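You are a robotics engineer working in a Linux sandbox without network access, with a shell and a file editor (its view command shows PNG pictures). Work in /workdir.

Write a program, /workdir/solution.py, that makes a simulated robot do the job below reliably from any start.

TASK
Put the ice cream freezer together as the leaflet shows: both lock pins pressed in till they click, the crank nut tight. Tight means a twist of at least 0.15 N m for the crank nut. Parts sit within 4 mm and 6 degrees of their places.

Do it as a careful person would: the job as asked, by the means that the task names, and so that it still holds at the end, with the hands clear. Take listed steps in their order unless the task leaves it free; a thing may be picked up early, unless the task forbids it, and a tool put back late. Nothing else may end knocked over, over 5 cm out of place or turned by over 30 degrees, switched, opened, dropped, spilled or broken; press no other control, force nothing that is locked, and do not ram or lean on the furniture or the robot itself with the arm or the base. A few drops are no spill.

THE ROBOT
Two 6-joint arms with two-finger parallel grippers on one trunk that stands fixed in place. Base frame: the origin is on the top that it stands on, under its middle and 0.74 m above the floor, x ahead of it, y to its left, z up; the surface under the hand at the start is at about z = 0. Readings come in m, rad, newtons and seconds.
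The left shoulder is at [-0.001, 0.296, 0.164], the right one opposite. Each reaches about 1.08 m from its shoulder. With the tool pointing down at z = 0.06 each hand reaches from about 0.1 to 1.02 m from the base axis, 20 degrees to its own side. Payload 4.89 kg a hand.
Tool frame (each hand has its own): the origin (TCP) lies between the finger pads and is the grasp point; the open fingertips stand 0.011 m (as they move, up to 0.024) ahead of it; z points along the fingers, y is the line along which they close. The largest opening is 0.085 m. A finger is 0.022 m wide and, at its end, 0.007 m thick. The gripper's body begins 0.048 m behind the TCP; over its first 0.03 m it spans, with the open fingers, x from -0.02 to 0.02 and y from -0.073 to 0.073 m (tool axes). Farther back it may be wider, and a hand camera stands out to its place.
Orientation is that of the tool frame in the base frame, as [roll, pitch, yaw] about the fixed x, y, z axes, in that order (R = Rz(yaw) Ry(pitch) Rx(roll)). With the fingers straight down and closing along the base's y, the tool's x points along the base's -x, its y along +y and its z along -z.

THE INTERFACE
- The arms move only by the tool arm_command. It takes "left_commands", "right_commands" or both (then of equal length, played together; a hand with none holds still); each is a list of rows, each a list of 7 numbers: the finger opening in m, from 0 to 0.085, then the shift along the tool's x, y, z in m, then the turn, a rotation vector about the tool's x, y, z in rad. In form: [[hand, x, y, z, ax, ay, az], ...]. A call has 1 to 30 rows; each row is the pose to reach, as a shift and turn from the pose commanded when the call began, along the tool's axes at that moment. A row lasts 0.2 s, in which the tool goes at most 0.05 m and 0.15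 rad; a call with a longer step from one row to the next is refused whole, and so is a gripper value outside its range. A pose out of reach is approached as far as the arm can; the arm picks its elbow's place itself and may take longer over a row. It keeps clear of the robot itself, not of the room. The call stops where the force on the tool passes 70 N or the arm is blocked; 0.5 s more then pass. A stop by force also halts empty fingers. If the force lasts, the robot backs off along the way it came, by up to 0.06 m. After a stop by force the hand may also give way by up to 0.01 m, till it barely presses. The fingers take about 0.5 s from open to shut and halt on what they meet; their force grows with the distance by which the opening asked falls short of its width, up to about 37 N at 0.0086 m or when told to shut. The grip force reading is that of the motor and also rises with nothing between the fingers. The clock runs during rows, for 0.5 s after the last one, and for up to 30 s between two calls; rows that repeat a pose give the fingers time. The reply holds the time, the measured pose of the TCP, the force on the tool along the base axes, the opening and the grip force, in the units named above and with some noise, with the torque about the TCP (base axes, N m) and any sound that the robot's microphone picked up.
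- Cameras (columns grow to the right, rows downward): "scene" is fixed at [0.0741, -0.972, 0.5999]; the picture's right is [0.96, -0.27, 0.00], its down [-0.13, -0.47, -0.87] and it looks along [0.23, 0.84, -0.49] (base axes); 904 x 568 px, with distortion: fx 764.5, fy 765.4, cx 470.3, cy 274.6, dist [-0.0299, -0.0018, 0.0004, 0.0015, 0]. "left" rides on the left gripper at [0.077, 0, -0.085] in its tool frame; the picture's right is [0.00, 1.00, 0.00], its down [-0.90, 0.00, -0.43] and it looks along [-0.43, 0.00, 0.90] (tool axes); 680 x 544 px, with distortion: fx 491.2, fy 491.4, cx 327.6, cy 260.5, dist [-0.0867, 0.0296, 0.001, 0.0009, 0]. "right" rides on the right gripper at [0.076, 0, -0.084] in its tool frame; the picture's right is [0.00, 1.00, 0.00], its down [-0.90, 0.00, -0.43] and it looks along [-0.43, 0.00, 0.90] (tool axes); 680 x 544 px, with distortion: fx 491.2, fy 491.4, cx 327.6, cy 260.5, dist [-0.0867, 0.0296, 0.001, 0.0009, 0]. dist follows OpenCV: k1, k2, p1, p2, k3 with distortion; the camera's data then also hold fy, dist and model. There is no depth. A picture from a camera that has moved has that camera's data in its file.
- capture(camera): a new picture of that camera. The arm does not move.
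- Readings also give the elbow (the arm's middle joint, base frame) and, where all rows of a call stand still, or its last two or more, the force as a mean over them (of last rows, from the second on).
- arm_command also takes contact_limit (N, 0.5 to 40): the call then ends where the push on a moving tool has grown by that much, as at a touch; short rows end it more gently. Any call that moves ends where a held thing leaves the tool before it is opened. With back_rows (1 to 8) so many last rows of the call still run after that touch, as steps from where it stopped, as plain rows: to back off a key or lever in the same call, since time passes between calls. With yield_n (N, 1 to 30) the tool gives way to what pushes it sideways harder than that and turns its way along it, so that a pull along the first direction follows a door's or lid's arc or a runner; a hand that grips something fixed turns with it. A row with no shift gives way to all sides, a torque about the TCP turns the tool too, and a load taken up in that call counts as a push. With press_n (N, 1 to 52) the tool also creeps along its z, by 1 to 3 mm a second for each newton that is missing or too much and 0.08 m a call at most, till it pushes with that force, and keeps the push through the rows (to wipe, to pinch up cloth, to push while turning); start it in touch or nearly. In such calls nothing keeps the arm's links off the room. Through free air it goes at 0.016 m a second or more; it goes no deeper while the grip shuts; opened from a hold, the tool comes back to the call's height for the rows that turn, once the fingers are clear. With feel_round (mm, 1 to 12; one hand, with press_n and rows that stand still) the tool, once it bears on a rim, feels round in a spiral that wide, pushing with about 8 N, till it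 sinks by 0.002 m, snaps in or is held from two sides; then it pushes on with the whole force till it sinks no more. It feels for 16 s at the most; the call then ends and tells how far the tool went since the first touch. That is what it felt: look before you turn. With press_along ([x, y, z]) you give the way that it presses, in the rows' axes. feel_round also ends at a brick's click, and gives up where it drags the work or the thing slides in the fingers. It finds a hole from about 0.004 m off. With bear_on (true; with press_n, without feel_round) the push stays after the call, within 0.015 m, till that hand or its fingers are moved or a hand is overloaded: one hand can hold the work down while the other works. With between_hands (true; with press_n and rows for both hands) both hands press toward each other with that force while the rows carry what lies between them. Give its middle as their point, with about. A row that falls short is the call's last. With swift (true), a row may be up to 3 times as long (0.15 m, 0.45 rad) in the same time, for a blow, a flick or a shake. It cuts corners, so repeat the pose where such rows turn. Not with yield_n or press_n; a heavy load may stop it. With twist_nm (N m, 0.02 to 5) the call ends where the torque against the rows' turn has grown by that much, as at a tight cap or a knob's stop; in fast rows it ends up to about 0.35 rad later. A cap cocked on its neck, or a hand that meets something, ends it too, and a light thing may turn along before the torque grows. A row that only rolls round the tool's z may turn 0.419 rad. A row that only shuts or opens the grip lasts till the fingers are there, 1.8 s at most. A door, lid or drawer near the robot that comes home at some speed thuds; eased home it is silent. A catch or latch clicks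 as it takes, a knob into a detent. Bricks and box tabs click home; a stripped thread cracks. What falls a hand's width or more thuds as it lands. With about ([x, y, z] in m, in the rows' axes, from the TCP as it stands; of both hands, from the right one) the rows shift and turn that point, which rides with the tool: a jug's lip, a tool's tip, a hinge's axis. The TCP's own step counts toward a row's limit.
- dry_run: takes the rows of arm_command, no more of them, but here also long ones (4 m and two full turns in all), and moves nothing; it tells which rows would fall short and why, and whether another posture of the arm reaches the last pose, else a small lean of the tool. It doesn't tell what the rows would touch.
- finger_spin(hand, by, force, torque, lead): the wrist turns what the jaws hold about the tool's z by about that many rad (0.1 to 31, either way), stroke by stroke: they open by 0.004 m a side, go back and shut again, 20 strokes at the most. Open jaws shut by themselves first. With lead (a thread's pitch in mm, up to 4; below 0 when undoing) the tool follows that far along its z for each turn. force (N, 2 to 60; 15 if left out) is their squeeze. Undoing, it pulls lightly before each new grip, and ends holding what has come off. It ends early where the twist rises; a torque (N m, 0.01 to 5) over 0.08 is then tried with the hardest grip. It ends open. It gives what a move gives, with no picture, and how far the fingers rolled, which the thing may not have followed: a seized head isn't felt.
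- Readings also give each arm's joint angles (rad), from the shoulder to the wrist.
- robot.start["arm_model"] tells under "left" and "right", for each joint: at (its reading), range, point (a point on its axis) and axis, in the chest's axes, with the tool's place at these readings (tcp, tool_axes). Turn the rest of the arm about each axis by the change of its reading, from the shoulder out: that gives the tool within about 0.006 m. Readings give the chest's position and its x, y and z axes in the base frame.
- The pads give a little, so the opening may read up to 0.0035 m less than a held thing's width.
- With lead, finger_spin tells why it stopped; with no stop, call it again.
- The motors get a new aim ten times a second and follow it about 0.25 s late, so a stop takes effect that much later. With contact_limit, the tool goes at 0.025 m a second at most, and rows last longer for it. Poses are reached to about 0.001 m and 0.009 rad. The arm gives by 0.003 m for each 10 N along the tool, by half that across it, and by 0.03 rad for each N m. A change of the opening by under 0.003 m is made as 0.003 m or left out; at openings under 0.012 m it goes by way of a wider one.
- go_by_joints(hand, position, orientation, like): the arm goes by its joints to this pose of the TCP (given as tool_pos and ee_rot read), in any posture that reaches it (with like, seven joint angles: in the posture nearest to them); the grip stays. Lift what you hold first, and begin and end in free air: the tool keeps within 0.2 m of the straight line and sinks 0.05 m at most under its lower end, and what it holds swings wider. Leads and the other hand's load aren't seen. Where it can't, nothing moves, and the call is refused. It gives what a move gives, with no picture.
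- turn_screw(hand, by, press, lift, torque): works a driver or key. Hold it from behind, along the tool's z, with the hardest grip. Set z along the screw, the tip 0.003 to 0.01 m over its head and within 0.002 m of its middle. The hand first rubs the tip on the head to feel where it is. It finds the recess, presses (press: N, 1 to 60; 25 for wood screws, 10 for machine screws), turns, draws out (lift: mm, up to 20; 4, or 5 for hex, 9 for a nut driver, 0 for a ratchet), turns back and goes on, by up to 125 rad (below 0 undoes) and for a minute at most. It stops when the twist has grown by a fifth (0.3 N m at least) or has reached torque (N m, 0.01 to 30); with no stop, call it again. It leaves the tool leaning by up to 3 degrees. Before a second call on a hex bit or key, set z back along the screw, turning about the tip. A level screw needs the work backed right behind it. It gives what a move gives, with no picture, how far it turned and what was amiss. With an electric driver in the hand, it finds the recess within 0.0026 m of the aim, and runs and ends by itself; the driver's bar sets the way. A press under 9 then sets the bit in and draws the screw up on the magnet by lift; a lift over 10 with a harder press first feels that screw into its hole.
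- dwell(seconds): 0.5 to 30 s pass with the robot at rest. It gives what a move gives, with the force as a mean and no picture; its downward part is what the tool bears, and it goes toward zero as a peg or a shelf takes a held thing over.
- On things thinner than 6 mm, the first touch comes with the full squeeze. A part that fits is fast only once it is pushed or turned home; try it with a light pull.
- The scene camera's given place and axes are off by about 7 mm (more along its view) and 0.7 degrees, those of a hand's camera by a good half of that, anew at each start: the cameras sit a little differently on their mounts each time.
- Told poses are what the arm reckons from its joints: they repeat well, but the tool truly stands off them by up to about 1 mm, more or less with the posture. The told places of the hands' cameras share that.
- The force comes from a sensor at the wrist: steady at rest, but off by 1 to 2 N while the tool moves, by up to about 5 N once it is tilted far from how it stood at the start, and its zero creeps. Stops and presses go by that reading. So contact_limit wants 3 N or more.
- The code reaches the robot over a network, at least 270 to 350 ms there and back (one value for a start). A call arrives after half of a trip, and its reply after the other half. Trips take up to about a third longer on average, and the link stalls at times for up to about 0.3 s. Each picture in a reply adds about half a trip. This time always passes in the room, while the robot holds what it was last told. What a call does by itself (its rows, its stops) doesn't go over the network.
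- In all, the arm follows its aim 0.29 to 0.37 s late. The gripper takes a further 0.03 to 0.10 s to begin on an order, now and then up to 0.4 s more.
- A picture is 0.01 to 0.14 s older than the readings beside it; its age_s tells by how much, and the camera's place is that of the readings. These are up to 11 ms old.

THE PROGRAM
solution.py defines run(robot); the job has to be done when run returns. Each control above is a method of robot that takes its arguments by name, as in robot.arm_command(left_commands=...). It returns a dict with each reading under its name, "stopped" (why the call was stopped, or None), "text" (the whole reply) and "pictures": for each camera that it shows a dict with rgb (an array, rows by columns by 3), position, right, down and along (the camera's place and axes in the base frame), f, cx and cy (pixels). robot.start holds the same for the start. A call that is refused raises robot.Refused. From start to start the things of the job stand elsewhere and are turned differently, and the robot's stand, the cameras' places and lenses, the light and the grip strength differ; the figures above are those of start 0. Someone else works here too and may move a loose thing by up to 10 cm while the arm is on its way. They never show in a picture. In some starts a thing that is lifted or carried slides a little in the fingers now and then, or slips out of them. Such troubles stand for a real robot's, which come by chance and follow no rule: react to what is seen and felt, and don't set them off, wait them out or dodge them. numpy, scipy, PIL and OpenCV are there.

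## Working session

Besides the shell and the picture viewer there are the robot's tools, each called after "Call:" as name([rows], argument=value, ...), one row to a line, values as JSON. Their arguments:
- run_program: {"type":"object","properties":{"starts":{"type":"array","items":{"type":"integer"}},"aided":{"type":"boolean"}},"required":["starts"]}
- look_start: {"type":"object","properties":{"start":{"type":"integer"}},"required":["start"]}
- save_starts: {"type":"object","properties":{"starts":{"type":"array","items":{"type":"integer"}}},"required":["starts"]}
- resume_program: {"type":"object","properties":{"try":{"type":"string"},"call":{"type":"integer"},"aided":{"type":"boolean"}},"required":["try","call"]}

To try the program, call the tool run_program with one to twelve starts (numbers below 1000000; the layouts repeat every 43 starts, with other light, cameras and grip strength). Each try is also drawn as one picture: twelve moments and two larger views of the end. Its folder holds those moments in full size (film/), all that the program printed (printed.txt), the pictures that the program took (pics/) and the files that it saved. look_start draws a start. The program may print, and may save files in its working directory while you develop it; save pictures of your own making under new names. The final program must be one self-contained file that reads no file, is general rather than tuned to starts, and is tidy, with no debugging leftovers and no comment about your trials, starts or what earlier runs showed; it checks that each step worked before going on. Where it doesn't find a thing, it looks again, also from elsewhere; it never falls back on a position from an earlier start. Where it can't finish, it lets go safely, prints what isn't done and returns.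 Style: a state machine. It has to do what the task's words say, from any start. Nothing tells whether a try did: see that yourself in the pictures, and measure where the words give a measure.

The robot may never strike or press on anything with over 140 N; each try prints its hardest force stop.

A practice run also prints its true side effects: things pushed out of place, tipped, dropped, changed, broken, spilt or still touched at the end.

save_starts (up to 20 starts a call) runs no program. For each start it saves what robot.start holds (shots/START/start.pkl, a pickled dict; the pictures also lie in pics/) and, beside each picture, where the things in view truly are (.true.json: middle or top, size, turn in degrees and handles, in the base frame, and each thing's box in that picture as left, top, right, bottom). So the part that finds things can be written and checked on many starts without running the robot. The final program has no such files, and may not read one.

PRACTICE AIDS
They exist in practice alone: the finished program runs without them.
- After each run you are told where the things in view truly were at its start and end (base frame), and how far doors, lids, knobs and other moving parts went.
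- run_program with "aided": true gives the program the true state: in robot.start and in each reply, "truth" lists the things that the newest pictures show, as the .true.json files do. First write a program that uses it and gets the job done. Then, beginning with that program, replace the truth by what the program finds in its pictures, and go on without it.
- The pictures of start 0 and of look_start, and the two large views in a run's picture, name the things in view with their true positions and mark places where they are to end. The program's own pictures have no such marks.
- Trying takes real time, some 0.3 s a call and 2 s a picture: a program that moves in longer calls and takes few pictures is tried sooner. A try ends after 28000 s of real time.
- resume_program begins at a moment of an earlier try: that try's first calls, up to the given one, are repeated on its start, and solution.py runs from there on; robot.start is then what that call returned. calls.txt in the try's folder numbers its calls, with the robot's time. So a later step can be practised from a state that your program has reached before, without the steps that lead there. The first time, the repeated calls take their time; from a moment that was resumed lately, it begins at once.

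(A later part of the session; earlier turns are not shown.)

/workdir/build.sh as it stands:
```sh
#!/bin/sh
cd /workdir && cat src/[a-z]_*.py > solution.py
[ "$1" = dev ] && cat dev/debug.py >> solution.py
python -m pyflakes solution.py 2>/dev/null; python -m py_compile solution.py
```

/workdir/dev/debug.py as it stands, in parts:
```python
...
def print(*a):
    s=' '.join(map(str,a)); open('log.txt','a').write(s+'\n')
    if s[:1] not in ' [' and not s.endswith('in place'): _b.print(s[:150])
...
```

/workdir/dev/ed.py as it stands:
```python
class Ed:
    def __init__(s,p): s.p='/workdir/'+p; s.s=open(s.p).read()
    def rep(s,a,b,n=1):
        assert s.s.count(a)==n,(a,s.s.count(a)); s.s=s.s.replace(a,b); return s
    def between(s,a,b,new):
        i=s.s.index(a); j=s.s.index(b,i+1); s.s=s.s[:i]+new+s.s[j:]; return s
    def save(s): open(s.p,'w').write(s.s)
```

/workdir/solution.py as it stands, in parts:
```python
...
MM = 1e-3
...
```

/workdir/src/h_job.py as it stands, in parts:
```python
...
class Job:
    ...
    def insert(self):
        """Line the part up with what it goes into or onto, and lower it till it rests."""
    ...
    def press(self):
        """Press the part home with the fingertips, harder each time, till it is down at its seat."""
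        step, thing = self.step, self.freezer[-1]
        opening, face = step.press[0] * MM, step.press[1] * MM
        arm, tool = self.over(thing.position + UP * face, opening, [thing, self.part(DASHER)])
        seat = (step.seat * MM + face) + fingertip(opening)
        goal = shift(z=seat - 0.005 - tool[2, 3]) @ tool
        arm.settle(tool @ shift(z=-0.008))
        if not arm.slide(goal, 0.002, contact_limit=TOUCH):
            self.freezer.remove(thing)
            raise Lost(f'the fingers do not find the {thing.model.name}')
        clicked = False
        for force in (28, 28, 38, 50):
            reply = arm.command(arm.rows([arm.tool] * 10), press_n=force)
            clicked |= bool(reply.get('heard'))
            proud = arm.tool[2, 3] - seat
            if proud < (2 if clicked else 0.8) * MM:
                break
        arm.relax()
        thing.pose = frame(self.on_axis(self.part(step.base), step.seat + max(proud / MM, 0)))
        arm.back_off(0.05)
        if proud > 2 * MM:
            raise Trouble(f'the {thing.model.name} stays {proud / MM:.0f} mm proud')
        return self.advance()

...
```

```bash
cd /workdir && grep -c "not found" runs/05*/printed.txt | grep -v ":0"
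```

```text
runs/050_start74/printed.txt:36
runs/053_start33/printed.txt:1
runs/057_start46/printed.txt:2
```

```bash
cd /workdir && python - <<'E'
import sys; sys.path.insert(0,'dev')
from ed import Ed
Ed('src/h_job.py').rep("for force in (28, 28, 38, 50):","for force, play in ((28, 0), (28, 0), (38, 0.8), (50, 0.8)):").rep("if proud < (2 if clicked else 0.8) * MM:","if proud < (2 if clicked else play) * MM:").save()
E
./build.sh && cp solution.py dev/final_058.py && grep -n "force, play" -A6 solution.py && tail -5 solution.py && grep -n "open(\|pickle\|truth" solution.py
```

```text
2052:        for force, play in ((28, 0), (28, 0), (38, 0.8), (50, 0.8)):
2053-            reply = arm.command(arm.rows([arm.tool] * 10), press_n=force)
2054-            clicked |= bool(reply.get('heard'))
2055-            proud = arm.tool[2, 3] - seat
2056-            if proud < (2 if clicked else play) * MM:
2057-                break
2058-        arm.relax()
        return State.FINISH


def run(robot):
    Job(robot).run()
```

Call:
run_program(starts=[172,176,180,184,188,191,194,197,200,203,209,213], aided=false)

```text
start 172: the program ran to its end; ended at 1123 s after 669 calls; force stops 0; side effects: none; picture: runs/058_start172/film.png
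truly, at the start (base frame, m): freezer tub middle [0.4, -0.075, 0.094], turned -90.0 degrees; cream can middle [0.424, 0.154, 0.064], turned -72.0 degrees; dasher middle [0.532, 0.303, 0.104], turned -166.0 degrees; can lid middle [0.198, 0.25, 0.015], turned -161.0 degrees; freezer bridge middle [0.483, -0.391, 0.009], turned -70.0 degrees; bearing bush middle [0.454, -0.303, 0.024], turned 6.0 degrees; freezer crank middle [0.18, -0.033, 0.026], turned -76.0 degrees; lock pin middle [0.229, -0.282, 0.011], turned 128.0 degrees; lock pin middle [0.219, -0.396, 0.011], turned -25.0 degrees; crank nut middle [0.241, -0.128, 0.012], turned -26.0 degrees; leaflet middle [0.677, -0.057, 0.133], turned -91.0 degrees; pin holder middle [0.375, -0.33, 0.015], turned -90.0 degrees
truly, at the end (base frame, m): freezer tub middle [0.4, -0.075, 0.094], turned -90.0 degrees; cream can middle [0.4, -0.076, 0.08], turned -103.0 degrees; can lid middle [0.401, -0.076, 0.15], turned -72.0 degrees; freezer bridge middle [0.401, -0.076, 0.185], turned -90.0 degrees; bearing bush middle [0.401, -0.076, 0.192], turned 98.0 degrees; freezer crank middle [0.372, -0.098, 0.231], turned -144.0 degrees; lock pin middle [0.401, 0.025, 0.186], turned 129.0 degrees; lock pin middle [0.4, -0.175, 0.186], turned -158.0 degrees; crank nut middle [0.401, -0.077, 0.231], turned -33.0 degrees
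cream can: in place
dasher: in place
lid: in place
bridge: in place
lock pin: in place
lock pin: in place
PICK: the fingers do not hold the bush
bush: in place
crank: in place
crank nut: tightened with 0.31 N m
crank nut: in place
The freezer is put together.

start 176: the program ran to its end; ended at 1059 s after 632 calls; force stops 0; side effects: none; picture: runs/058_start176/film.png
truly, at the start (base frame, m): freezer tub middle [0.221, 0.005, 0.094], turned 178.0 degrees; cream can middle [0.502, 0.215, 0.064], turned -64.0 degrees; dasher middle [0.3, 0.391, 0.104], turned -154.0 degrees; can lid middle [0.112, 0.186, 0.015], turned -33.0 degrees; freezer bridge middle [0.508, -0.111, 0.009], turned -91.0 degrees; bearing bush middle [0.568, -0.207, 0.012], turned -16.0 degrees; freezer crank middle [0.122, -0.15, 0.026], turned 22.0 degrees; lock pin middle [0.232, -0.327, 0.011], turned -140.0 degrees; lock pin middle [0.223, -0.161, 0.011], turned 94.0 degrees; crank nut middle [0.298, -0.322, 0.012], turned -83.0 degrees; leaflet middle [0.683, 0.01, 0.133], turned -91.0 degrees; pin holder middle [0.375, -0.23, 0.015], turned -90.0 degrees
truly, at the end (base frame, m): freezer tub middle [0.221, 0.005, 0.094], turned 178.0 degrees; cream can middle [0.221, 0.004, 0.08], turned -107.0 degrees; can lid middle [0.221, 0.005, 0.15], turned 26.0 degrees; freezer bridge middle [0.221, 0.005, 0.185], turned 178.0 degrees; bearing bush middle [0.221, 0.005, 0.192], turned 127.0 degrees; freezer crank middle [0.243, -0.024, 0.231], turned -54.0 degrees; lock pin middle [0.121, 0.009, 0.186], turned 37.0 degrees; lock pin middle [0.321, 0.002, 0.186], turned 32.0 degrees; crank nut middle [0.222, 0.005, 0.231], turned -60.0 degrees
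cream can: in place
dasher: in place
lid: in place
bridge: in place
lock pin: in place
lock pin: in place
bush: in place
crank: in place
crank nut: tightened with 0.30 N m
crank nut: in place
The freezer is put together.

start 180: the program ran to its end; ended at 1032 s after 644 calls; force stops 0; side effects: none; picture: runs/058_start180/film.png
truly, at the start (base frame, m): freezer tub middle [0.303, -0.016, 0.094], turned -89.0 degrees; cream can middle [0.39, 0.21, 0.064], turned -128.0 degrees; dasher middle [0.317, 0.351, 0.104], turned 39.0 degrees; can lid middle [0.186, 0.191, 0.015], turned -93.0 degrees; freezer bridge middle [0.455, -0.164, 0.009], turned -82.0 degrees; bearing bush middle [0.405, -0.171, 0.012], turned 90.0 degrees; freezer crank middle [0.117, 0.035, 0.026], turned 126.0 degrees; lock pin middle [0.204, -0.494, 0.011], turned 27.0 degrees; lock pin middle [0.152, -0.261, 0.011], turned 20.0 degrees; crank nut middle [0.112, -0.156, 0.012], turned 40.0 degrees; leaflet middle [0.63, -0.016, 0.133], turned -89.0 degrees; pin holder middle [0.325, -0.28, 0.015], turned -90.0 degrees
truly, at the end (base frame, m): freezer tub middle [0.303, -0.016, 0.094], turned -89.0 degrees; cream can middle [0.303, -0.017, 0.08], turned -158.0 degrees; can lid middle [0.302, -0.017, 0.15], turned -121.0 degrees; freezer bridge middle [0.302, -0.017, 0.185], turned -89.0 degrees; bearing bush middle [0.303, -0.017, 0.192], turned 102.0 degrees; freezer crank middle [0.274, -0.04, 0.231], turned -142.0 degrees; lock pin middle [0.3, 0.084, 0.186], turned 126.0 degrees; lock pin middle [0.305, -0.116, 0.186], turned -103.0 degrees; crank nut middle [0.303, -0.018, 0.231], turned 47.0 degrees
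cream can: in place
dasher: in place
lid: in place
bridge: in place
lock pin: in place
lock pin: in place
bush: in place
crank: in place
crank nut: tightened with 0.30 N m
crank nut: in place
The freezer is put together.

start 184: the program ran to its end; ended at 887 s after 560 calls; force stops 0; side effects: none; picture: runs/058_start184/film.png
truly, at the start (base frame, m): freezer tub middle [0.188, 0.045, 0.094], turned 79.0 degrees; cream can middle [0.38, 0.11, 0.064], turned -149.0 degrees; dasher middle [0.233, 0.368, 0.104], turned -99.0 degrees; can lid middle [0.375, 0.263, 0.015], turned -95.0 degrees; freezer bridge middle [0.498, -0.171, 0.009], turned -86.0 degrees; bearing bush middle [0.377, -0.247, 0.012], turned -16.0 degrees; freezer crank middle [0.179, -0.328, 0.026], turned -76.0 degrees; lock pin middle [0.332, -0.41, 0.011], turned -111.0 degrees; lock pin middle [0.353, -0.001, 0.011], turned -174.0 degrees; crank nut middle [0.313, -0.152, 0.012], turned -55.0 degrees; pin holder middle [0.422, -0.209, 0.015], turned -87.0 degrees; leaflet middle [0.657, 0.017, 0.133], turned -91.0 degrees
truly, at the end (base frame, m): freezer tub middle [0.188, 0.045, 0.094], turned 80.0 degrees; cream can middle [0.188, 0.044, 0.08], turned -170.0 degrees; can lid middle [0.188, 0.045, 0.15], turned -163.0 degrees; freezer bridge middle [0.188, 0.044, 0.185], turned 80.0 degrees; bearing bush middle [0.189, 0.045, 0.192], turned 44.0 degrees; freezer crank middle [0.156, 0.028, 0.231], turned -154.0 degrees; lock pin middle [0.206, 0.143, 0.186], turned 40.0 degrees; lock pin middle [0.17, -0.053, 0.186], turned -160.0 degrees; crank nut middle [0.189, 0.044, 0.231], turned -51.0 degrees
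cream can: in place
dasher: in place
lid: in place
the bridge sticks 3 mm above its place
bridge: in place
lock pin: in place
lock pin: in place
bush: in place
crank: in place
crank nut: tightened with 0.31 N m
crank nut: in place
The freezer is put together.

start 188: the program ran to its end; ended at 988 s after 616 calls; force stops 0; side effects: none; picture: runs/058_start188/film.png
truly, at the start (base frame, m): freezer tub middle [0.373, -0.006, 0.094], turned -90.0 degrees; cream can middle [0.487, 0.297, 0.064], turned -15.0 degrees; dasher middle [0.542, 0.441, 0.104], turned -91.0 degrees; can lid middle [0.219, 0.222, 0.015], turned -149.0 degrees; freezer bridge middle [0.493, -0.272, 0.009], turned 100.0 degrees; bearing bush middle [0.28, -0.431, 0.012], turned 148.0 degrees; freezer crank middle [0.175, 0.059, 0.026], turned 14.0 degrees; lock pin middle [0.239, -0.248, 0.011], turned -134.0 degrees; lock pin middle [0.512, 0.105, 0.011], turned -62.0 degrees; crank nut middle [0.213, -0.446, 0.012], turned -21.0 degrees; pin holder middle [0.375, -0.23, 0.015], turned -90.0 degrees; leaflet middle [0.683, 0.076, 0.133], turned -87.0 degrees
truly, at the end (base frame, m): freezer tub middle [0.373, -0.006, 0.094], turned -90.0 degrees; cream can middle [0.373, -0.007, 0.08], turned -64.0 degrees; can lid middle [0.374, -0.007, 0.15], turned 180.0 degrees; freezer bridge middle [0.374, -0.007, 0.185], turned -90.0 degrees; bearing bush middle [0.374, -0.007, 0.192], turned 178.0 degrees; freezer crank middle [0.345, -0.03, 0.231], turned -143.0 degrees; lock pin middle [0.373, -0.106, 0.186], turned -104.0 degrees; lock pin middle [0.374, 0.094, 0.186], turned 130.0 degrees; crank nut middle [0.374, -0.008, 0.231], turned -6.0 degrees
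cream can: in place
dasher: in place
lid: in place
bridge: in place
lock pin: in place
lock pin: in place
bush: in place
crank: in place
crank nut: tightened with 0.29 N m
crank nut: in place
The freezer is put together.

start 191: the program ran to its end; ended at 1008 s after 603 calls; force stops 0; side effects: none; picture: runs/058_start191/film.png
truly, at the start (base frame, m): freezer tub middle [0.341, 0.049, 0.094], turned 136.0 degrees; cream can middle [0.498, 0.135, 0.064], turned -51.0 degrees; dasher middle [0.378, 0.211, 0.104], turned 9.0 degrees; can lid middle [0.293, 0.181, 0.015], turned 87.0 degrees; freezer bridge middle [0.476, -0.459, 0.009], turned -98.0 degrees; bearing bush middle [0.439, -0.499, 0.013], turned 12.0 degrees; freezer crank middle [0.395, -0.182, 0.026], turned 109.0 degrees; lock pin middle [0.405, -0.074, 0.011], turned -72.0 degrees; lock pin middle [0.6, -0.467, 0.011], turned 41.0 degrees; crank nut middle [0.306, -0.285, 0.012], turned 96.0 degrees; leaflet middle [0.681, -0.145, 0.133], turned -89.0 degrees; pin holder middle [0.375, -0.43, 0.015], turned -90.0 degrees
truly, at the end (base frame, m): freezer tub middle [0.341, 0.049, 0.094], turned 135.0 degrees; cream can middle [0.341, 0.049, 0.08], turned -76.0 degrees; can lid middle [0.341, 0.049, 0.15], turned 101.0 degrees; freezer bridge middle [0.34, 0.049, 0.185], turned -45.0 degrees; bearing bush middle [0.34, 0.049, 0.192], turned -170.0 degrees; freezer crank middle [0.344, 0.086, 0.231], turned 83.0 degrees; lock pin middle [0.412, -0.022, 0.186], turned -56.0 degrees; lock pin middle [0.27, 0.119, 0.186], turned -164.0 degrees; crank nut middle [0.34, 0.05, 0.231], turned 112.0 degrees
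cream can: in place
dasher: in place
lid: in place
bridge: in place
lock pin: in place
lock pin: in place
bush: in place
crank: in place
crank nut: tightened with 0.32 N m
crank nut: in place
The freezer is put together.

start 194: the program ran to its end; ended at 970 s after 579 calls; force stops 0; side effects: none; picture: runs/058_start194/film.png
truly, at the start (base frame, m): freezer tub middle [0.228, 0.005, 0.094], turned -71.0 degrees; cream can middle [0.45, 0.121, 0.064], turned 70.0 degrees; dasher middle [0.469, 0.302, 0.104], turned 44.0 degrees; freezer bridge middle [0.54, -0.377, 0.009], turned 9.0 degrees; bearing bush middle [0.229, -0.335, 0.013], turned -58.0 degrees; freezer crank middle [0.342, -0.5, 0.026], turned 26.0 degrees; lock pin middle [0.503, -0.231, 0.011], turned 141.0 degrees; lock pin middle [0.477, -0.104, 0.011], turned -75.0 degrees; crank nut middle [0.342, -0.206, 0.012], turned -135.0 degrees; leaflet middle [0.658, 0.036, 0.133], turned -89.0 degrees; pin holder middle [0.26, -0.25, 0.015], turned -80.0 degrees
truly, at the end (base frame, m): freezer tub middle [0.228, 0.005, 0.094], turned -71.0 degrees; cream can middle [0.229, 0.004, 0.08], turned 39.0 degrees; can lid middle [0.229, 0.005, 0.15], turned 169.0 degrees; freezer bridge middle [0.229, 0.005, 0.185], turned 109.0 degrees; bearing bush middle [0.229, 0.005, 0.192], turned -176.0 degrees; freezer crank middle [0.209, -0.026, 0.231], turned -123.0 degrees; lock pin middle [0.261, -0.09, 0.186], turned -111.0 degrees; lock pin middle [0.196, 0.1, 0.186], turned -71.0 degrees; crank nut middle [0.229, 0.004, 0.231], turned -100.0 degrees
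cream can: in place
dasher: in place
lid: in place
bridge: in place
lock pin: in place
lock pin: in place
bush: in place
crank: in place
crank nut: tightened with 0.30 N m
crank nut: in place
The freezer is put together.

start 197: the program ran to its end; ended at 957 s after 587 calls; force stops 0; side effects: none; picture: runs/058_start197/film.png
truly, at the start (base frame, m): freezer tub middle [0.367, 0.086, 0.094], turned -88.0 degrees; cream can middle [0.534, 0.508, 0.064], turned 146.0 degrees; dasher middle [0.387, 0.39, 0.104], turned -98.0 degrees; can lid middle [0.234, 0.296, 0.015], turned 80.0 degrees; freezer bridge middle [0.499, -0.205, 0.009], turned -73.0 degrees; bearing bush middle [0.294, -0.303, 0.012], turned -10.0 degrees; lock pin middle [0.513, -0.016, 0.011], turned -106.0 degrees; lock pin middle [0.304, -0.441, 0.011], turned 145.0 degrees; leaflet middle [0.681, 0.095, 0.133], turned -90.0 degrees; pin holder middle [0.375, -0.18, 0.015], turned -90.0 degrees
truly, at the end (base frame, m): freezer tub middle [0.367, 0.086, 0.094], turned -88.0 degrees; cream can middle [0.367, 0.085, 0.08], turned 97.0 degrees; can lid middle [0.367, 0.085, 0.15], turned 50.0 degrees; freezer bridge middle [0.366, 0.085, 0.185], turned 92.0 degrees; freezer crank middle [0.338, 0.061, 0.231], turned -141.0 degrees; lock pin middle [0.37, -0.014, 0.186], turned -101.0 degrees; lock pin middle [0.363, 0.186, 0.186], turned 153.0 degrees; crank nut middle [0.367, 0.084, 0.231], turned -140.0 degrees
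cream can: in place
dasher: in place
lid: in place
bridge: in place
lock pin: in place
lock pin: in place
bush: in place
crank: in place
crank nut: tightened with 0.29 N m
crank nut: in place
The freezer is put together.

start 200: the program ran to its end; ended at 1021 s after 607 calls; force stops 0; side effects: none; picture: runs/058_start200/film.png
truly, at the start (base frame, m): freezer tub middle [0.384, 0.122, 0.094], turned -2.0 degrees; cream can middle [0.437, 0.316, 0.064], turned 178.0 degrees; dasher middle [0.417, 0.437, 0.104], turned 16.0 degrees; can lid middle [0.291, 0.417, 0.015], turned -172.0 degrees; freezer bridge middle [0.479, -0.147, 0.009], turned -72.0 degrees; bearing bush middle [0.497, -0.24, 0.024], turned -20.0 degrees; freezer crank middle [0.329, -0.353, 0.026], turned 4.0 degrees; lock pin middle [0.243, -0.126, 0.011], turned -40.0 degrees; lock pin middle [0.338, -0.268, 0.011], turned -153.0 degrees; crank nut middle [0.22, -0.196, 0.012], turned -38.0 degrees; leaflet middle [0.671, 0.243, 0.133], turned -94.0 degrees; pin holder middle [0.375, -0.13, 0.015], turned -90.0 degrees
truly, at the end (base frame, m): freezer tub middle [0.384, 0.122, 0.094], turned -2.0 degrees; cream can middle [0.384, 0.121, 0.08], turned 154.0 degrees; can lid middle [0.385, 0.122, 0.15], turned 124.0 degrees; freezer bridge middle [0.384, 0.122, 0.185], turned -2.0 degrees; bearing bush middle [0.385, 0.123, 0.192], turned -24.0 degrees; freezer crank middle [0.406, 0.093, 0.231], turned -55.0 degrees; lock pin middle [0.284, 0.127, 0.186], turned -143.0 degrees; lock pin middle [0.484, 0.118, 0.186], turned -115.0 degrees; crank nut middle [0.385, 0.123, 0.231], turned -13.0 degrees
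cream can: in place
dasher: in place
lid: in place
bridge: in place
lock pin: in place
lock pin: in place
bush: in place
crank: in place
crank nut: tightened with 0.31 N m
crank nut: in place
The freezer is put together.

start 203: the program ran to its end; ended at 1081 s after 636 calls; force stops 0; side effects: none; picture: runs/058_start203/film.png
truly, at the start (base frame, m): freezer tub middle [0.315, 0.025, 0.094], turned -86.0 degrees; cream can middle [0.425, 0.269, 0.064], turned -165.0 degrees; dasher middle [0.43, 0.43, 0.104], turned 137.0 degrees; can lid middle [0.214, 0.266, 0.015], turned -148.0 degrees; freezer bridge middle [0.499, -0.257, 0.009], turned -101.0 degrees; bearing bush middle [0.554, -0.302, 0.012], turned 94.0 degrees; freezer crank middle [0.213, -0.166, 0.026], turned 4.0 degrees; lock pin middle [0.221, -0.419, 0.011], turned -168.0 degrees; lock pin middle [0.379, -0.426, 0.011], turned 30.0 degrees; crank nut middle [0.286, -0.255, 0.012], turned 18.0 degrees; leaflet middle [0.648, 0.107, 0.133], turned -102.0 degrees; pin holder middle [0.375, -0.23, 0.015], turned -90.0 degrees
truly, at the end (base frame, m): freezer tub middle [0.315, 0.024, 0.094], turned -86.0 degrees; cream can middle [0.316, 0.024, 0.08], turned 167.0 degrees; can lid middle [0.316, 0.024, 0.15], turned -135.0 degrees; freezer bridge middle [0.316, 0.024, 0.185], turned -86.0 degrees; bearing bush middle [0.316, 0.025, 0.192], turned 56.0 degrees; freezer crank middle [0.29, -0.001, 0.231], turned -136.0 degrees; lock pin middle [0.309, 0.124, 0.186], turned -107.0 degrees; lock pin middle [0.322, -0.075, 0.186], turned -99.0 degrees; crank nut middle [0.316, 0.024, 0.231], turned 29.0 degrees
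cream can: in place
dasher: in place
lid: in place
PICK: the fingers met something on their way to the bridge
bridge: in place
lock pin: in place
lock pin: in place
bush: in place
crank: in place
crank nut: tightened with 0.29 N m
crank nut: in place
The freezer is put together.

start 209: the program ran to its end; ended at 965 s after 628 calls; force stops 0; side effects: none; picture: runs/058_start209/film.png
truly, at the start (base frame, m): freezer tub middle [0.459, 0.096, 0.094], turned -86.0 degrees; cream can middle [0.227, 0.034, 0.064], turned 125.0 degrees; dasher middle [0.538, 0.363, 0.104], turned 176.0 degrees; can lid middle [0.346, 0.34, 0.015], turned -81.0 degrees; freezer bridge middle [0.511, -0.272, 0.009], turned -79.0 degrees; bearing bush middle [0.274, -0.304, 0.012], turned 149.0 degrees; freezer crank middle [0.263, -0.092, 0.026], turned -156.0 degrees; lock pin middle [0.318, -0.014, 0.011], turned -94.0 degrees; lock pin middle [0.369, -0.389, 0.011], turned 93.0 degrees; crank nut middle [0.214, -0.237, 0.012], turned 148.0 degrees; leaflet middle [0.695, 0.001, 0.133], turned -90.0 degrees; pin holder middle [0.375, -0.23, 0.015], turned -90.0 degrees
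truly, at the end (base frame, m): freezer tub middle [0.459, 0.096, 0.094], turned -86.0 degrees; cream can middle [0.458, 0.095, 0.08], turned 138.0 degrees; can lid middle [0.459, 0.095, 0.15], turned -47.0 degrees; freezer bridge middle [0.459, 0.095, 0.185], turned 94.0 degrees; bearing bush middle [0.46, 0.095, 0.192], turned -76.0 degrees; freezer crank middle [0.432, 0.07, 0.231], turned -139.0 degrees; lock pin middle [0.466, -0.004, 0.186], turned 88.0 degrees; lock pin middle [0.452, 0.196, 0.186], turned 154.0 degrees; crank nut middle [0.46, 0.094, 0.231], turned 166.0 degrees
cream can: in place
dasher: in place
lid: in place
bridge: in place
lock pin: in place
lock pin: in place
bush: in place
crank: in place
crank nut: tightened with 0.29 N m
crank nut: in place
The freezer is put together.

start 213: the program ran to its end; ended at 1607 s after 912 calls; force stops 0; side effects: none; picture: runs/058_start213/film.png
truly, at the start (base frame, m): freezer tub middle [0.253, 0.085, 0.094], turned 177.0 degrees; cream can middle [0.469, 0.014, 0.064], turned -171.0 degrees; dasher middle [0.497, 0.477, 0.104], turned 70.0 degrees; can lid middle [0.371, 0.302, 0.015], turned 20.0 degrees; freezer bridge middle [0.493, -0.209, 0.009], turned 82.0 degrees; bearing bush middle [0.29, -0.416, 0.012], turned 126.0 degrees; freezer crank middle [0.094, -0.273, 0.026], turned 160.0 degrees; lock pin middle [0.26, -0.086, 0.011], turned -111.0 degrees; lock pin middle [0.512, -0.358, 0.011], turned -5.0 degrees; crank nut middle [0.314, -0.088, 0.012], turned -139.0 degrees; leaflet middle [0.683, 0.026, 0.133], turned -91.0 degrees; pin holder middle [0.375, -0.23, 0.015], turned -90.0 degrees
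truly, at the end (base frame, m): freezer tub middle [0.253, 0.085, 0.094], turned 177.0 degrees; cream can middle [0.253, 0.085, 0.08], turned -179.0 degrees; dasher middle [0.254, 0.085, 0.124], turned -8.0 degrees; can lid middle [0.253, 0.085, 0.15], turned -24.0 degrees; freezer bridge middle [0.253, 0.086, 0.185], turned -3.0 degrees; bearing bush middle [0.253, 0.085, 0.192], turned 164.0 degrees; freezer crank middle [0.274, 0.055, 0.231], turned -56.0 degrees; lock pin middle [0.153, 0.09, 0.186], turned 45.0 degrees; lock pin middle [0.353, 0.081, 0.186], turned 35.0 degrees; crank nut middle [0.254, 0.085, 0.231], turned -136.0 degrees
cream can: in place
dasher: in place
lid: in place
bridge: in place
INSERT: the lock pin slipped out of the fingers
SET_DOWN: the lock pin slipped out of the fingers
INSERT: the lock pin slipped out of the fingers
lock pin: in place
lock pin: in place
bush: in place
PICK: the crank slipped out of the fingers
not found: crank
PICK: the fingers do not hold the crank
crank: in place
crank nut: tightened with 0.30 N m
crank nut: in place
The freezer is put together.
```

```bash
cd /workdir && cmp solution.py dev/final_058.py && cmp solution.py runs/058_start172/solution.py && echo same && ls runs/058_start172 runs/058_start172/film && for d in runs/058_*; do echo "$d: snaps in calls.txt: $(grep -c -i snap $d/calls.txt)"; done; head -5 runs/058_start172/calls.txt | cut -c1-250; grep -n "press_n" runs/058_start172/calls.txt | head -8 | cut -c1-300
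```

```text
same
runs/058_start172:
calls.txt
film
film.png
pics
printed.txt
solution.py

runs/058_start172/film:
00_0s.png
01_40s.png
02_91s.png
03_139s.png
04_201s.png
05_283s.png
06_350s.png
07_485s.png
08_671s.png
09_830s.png
10_972s.png
11_1123s.png
runs/058_start172: snaps in calls.txt: 0
runs/058_start176: snaps in calls.txt: 0
runs/058_start180: snaps in calls.txt: 0
runs/058_start184: snaps in calls.txt: 0
runs/058_start188: snaps in calls.txt: 0
runs/058_start191: snaps in calls.txt: 0
runs/058_start194: snaps in calls.txt: 0
runs/058_start197: snaps in calls.txt: 0
runs/058_start200: snaps in calls.txt: 0
runs/058_start203: snaps in calls.txt: 0
runs/058_start209: snaps in calls.txt: 0
runs/058_start213: snaps in calls.txt: 0
1 0.3 s dry_run
2 3.4 s arm_command
3 3.9 s dry_run
4 6.0 s arm_command
5 6.5 s dry_run
```

View /workdir/runs/058_start213/film.png

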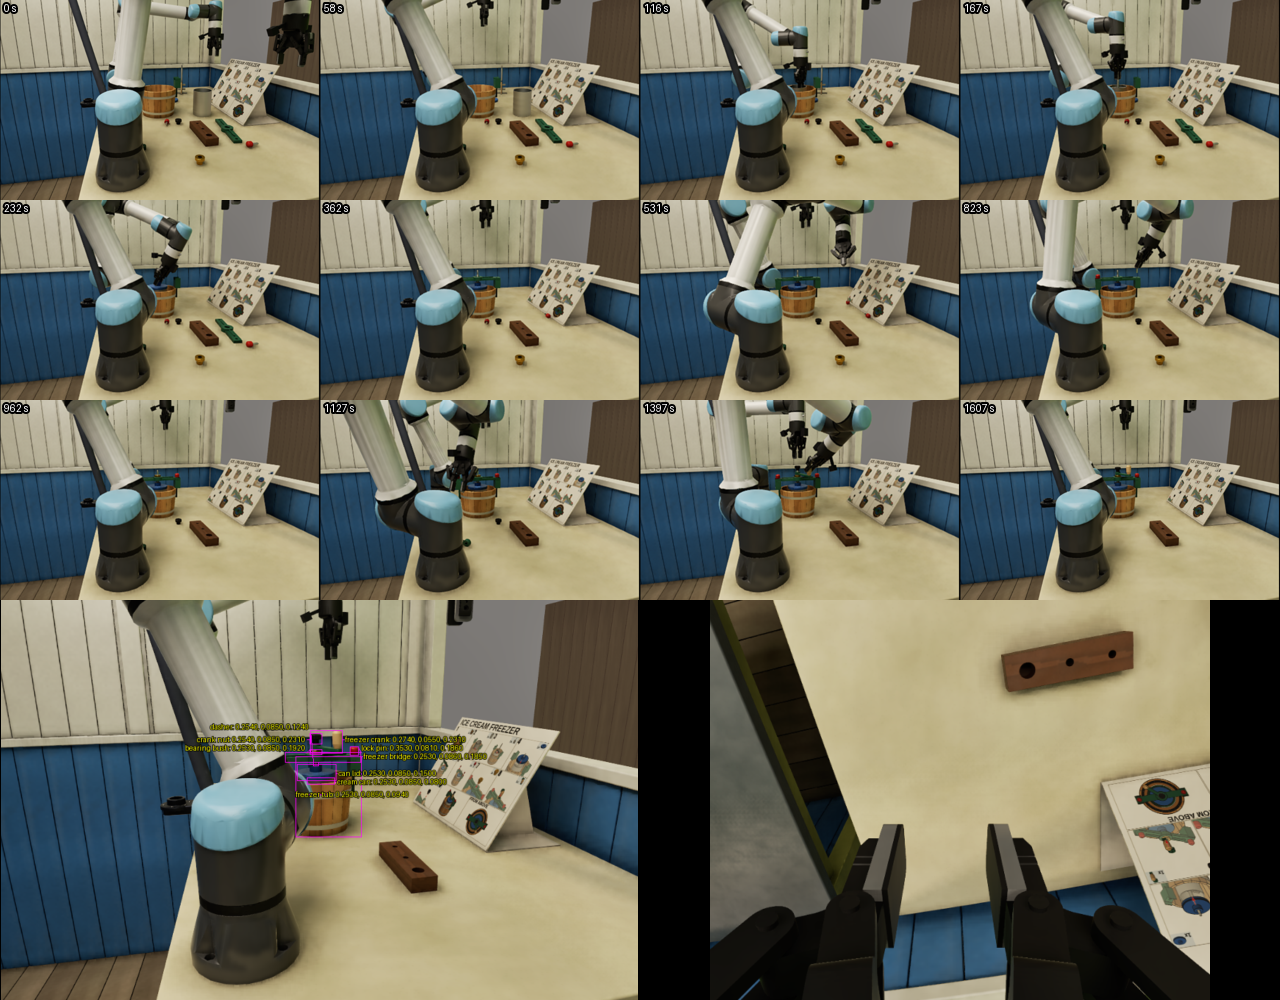

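View /workdir/runs/058_start197/film.png

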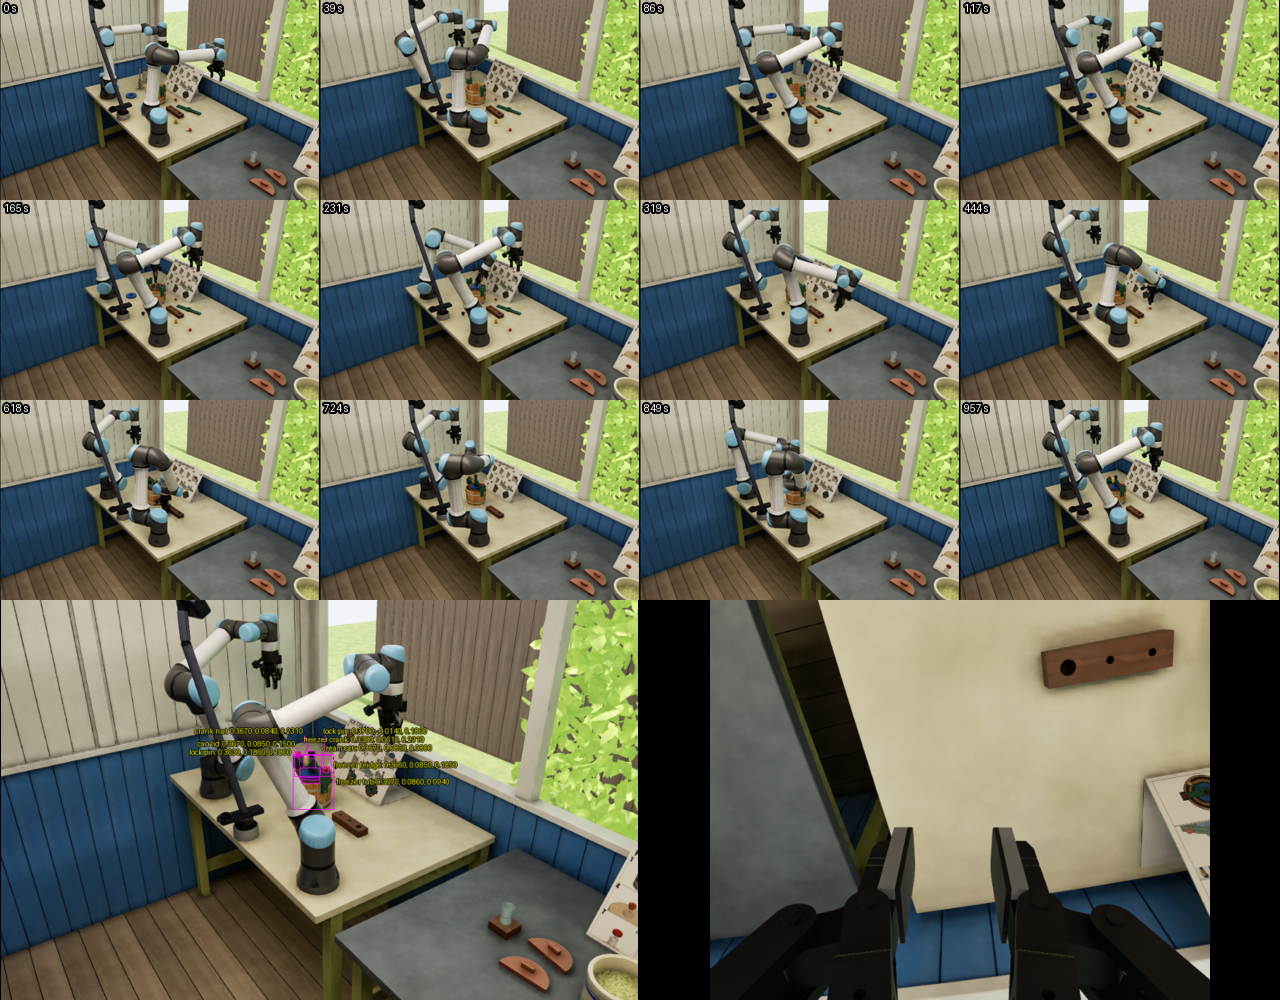

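```bash
cd /workdir && python - <<'E'
import glob,os,cv2,numpy as np
T=[]
for d in sorted(glob.glob('runs/058_*')):
    f=sorted(glob.glob(d+'/pics/*.png'),key=lambda f:int(os.path.basename(f).split('_')[0]))[-1]
    im=cv2.resize(cv2.imread(f),(425,340),interpolation=cv2.INTER_AREA); cv2.putText(im,d[-3:],(5,22),0,.8,(0,0,255),2); T.append(im)
cv2.imwrite('dev/end058.png',np.vstack([np.hstack(T[i:i+4]) for i in (0,4,8)]))
d='runs/058_start197'
F=sorted(glob.glob(d+'/pics/*.png'),key=lambda f:int(os.path.basename(f).split('_')[0]))[-16:]
T=[]
for f in F:
    im=cv2.resize(cv2.imread(f),(425,340),interpolation=cv2.INTER_AREA); cv2.putText(im,os.path.basename(f),(5,22),0,.7,(0,0,255),2); T.append(im)
cv2.imwrite('dev/end197.png',np.vstack([np.hstack(T[i:i+4]) for i in (0,4,8,12)]))
# true end values as reported: tub xy, tub turn, crank turn, pins xy
R={172:((.4,-.075),-90,-144,(.401,.025),(.4,-.175)),176:((.221,.005),178,-54,(.121,.009),(.321,.002)),180:((.303,-.016),-89,-142,(.3,.084),(.305,-.116)),
184:((.188,.045),80,-154,(.206,.143),(.17,-.053)),188:((.373,-.006),-90,-143,(.373,-.106),(.374,.094)),191:((.341,.049),135,83,(.412,-.022),(.27,.119)),
194:((.228,.005),-71,-123,(.261,-.09),(.196,.1)),197:((.367,.086),-88,-141,(.37,-.014),(.363,.186)),200:((.384,.122),-2,-55,(.284,.127),(.484,.118)),
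203:((.315,.024),-86,-136,(.309,.124),(.322,-.075)),209:((.459,.096),-86,-139,(.466,-.004),(.452,.196)),213:((.253,.085),177,-56,(.153,.09),(.353,.081))}
for s,(c,t,k,*P) in R.items():
    u=np.array([np.cos(np.radians(t)),np.sin(np.radians(t))])*.1
    print(s,'crank vs tub',(k-t+90)%180-90,'pins off mm',[round(1e3*min(np.linalg.norm(np.array(p)-c-w*u) for w in(1,-1)),1) for p in P])
E
```

```text
172 crank vs tub -54 pins off mm [np.float64(1.0), np.float64(0.0)]
176 crank vs tub -52 pins off mm [np.float64(0.5), np.float64(0.5)]
180 crank vs tub -53 pins off mm [np.float64(1.3), np.float64(0.3)]
184 crank vs tub -54 pins off mm [np.float64(0.8), np.float64(0.8)]
188 crank vs tub -53 pins off mm [np.float64(0.0), np.float64(1.0)]
191 crank vs tub -52 pins off mm [np.float64(0.4), np.float64(0.8)]
194 crank vs tub -52 pins off mm [np.float64(0.6), np.float64(0.7)]
197 crank vs tub -53 pins off mm [np.float64(0.5), np.float64(0.5)]
200 crank vs tub -53 pins off mm [np.float64(1.5), np.float64(0.5)]
203 crank vs tub -50 pins off mm [np.float64(1.0), np.float64(0.8)]
209 crank vs tub -53 pins off mm [np.float64(0.2), np.float64(0.2)]
213 crank vs tub -53 pins off mm [np.float64(0.3), np.float64(1.2)]
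```

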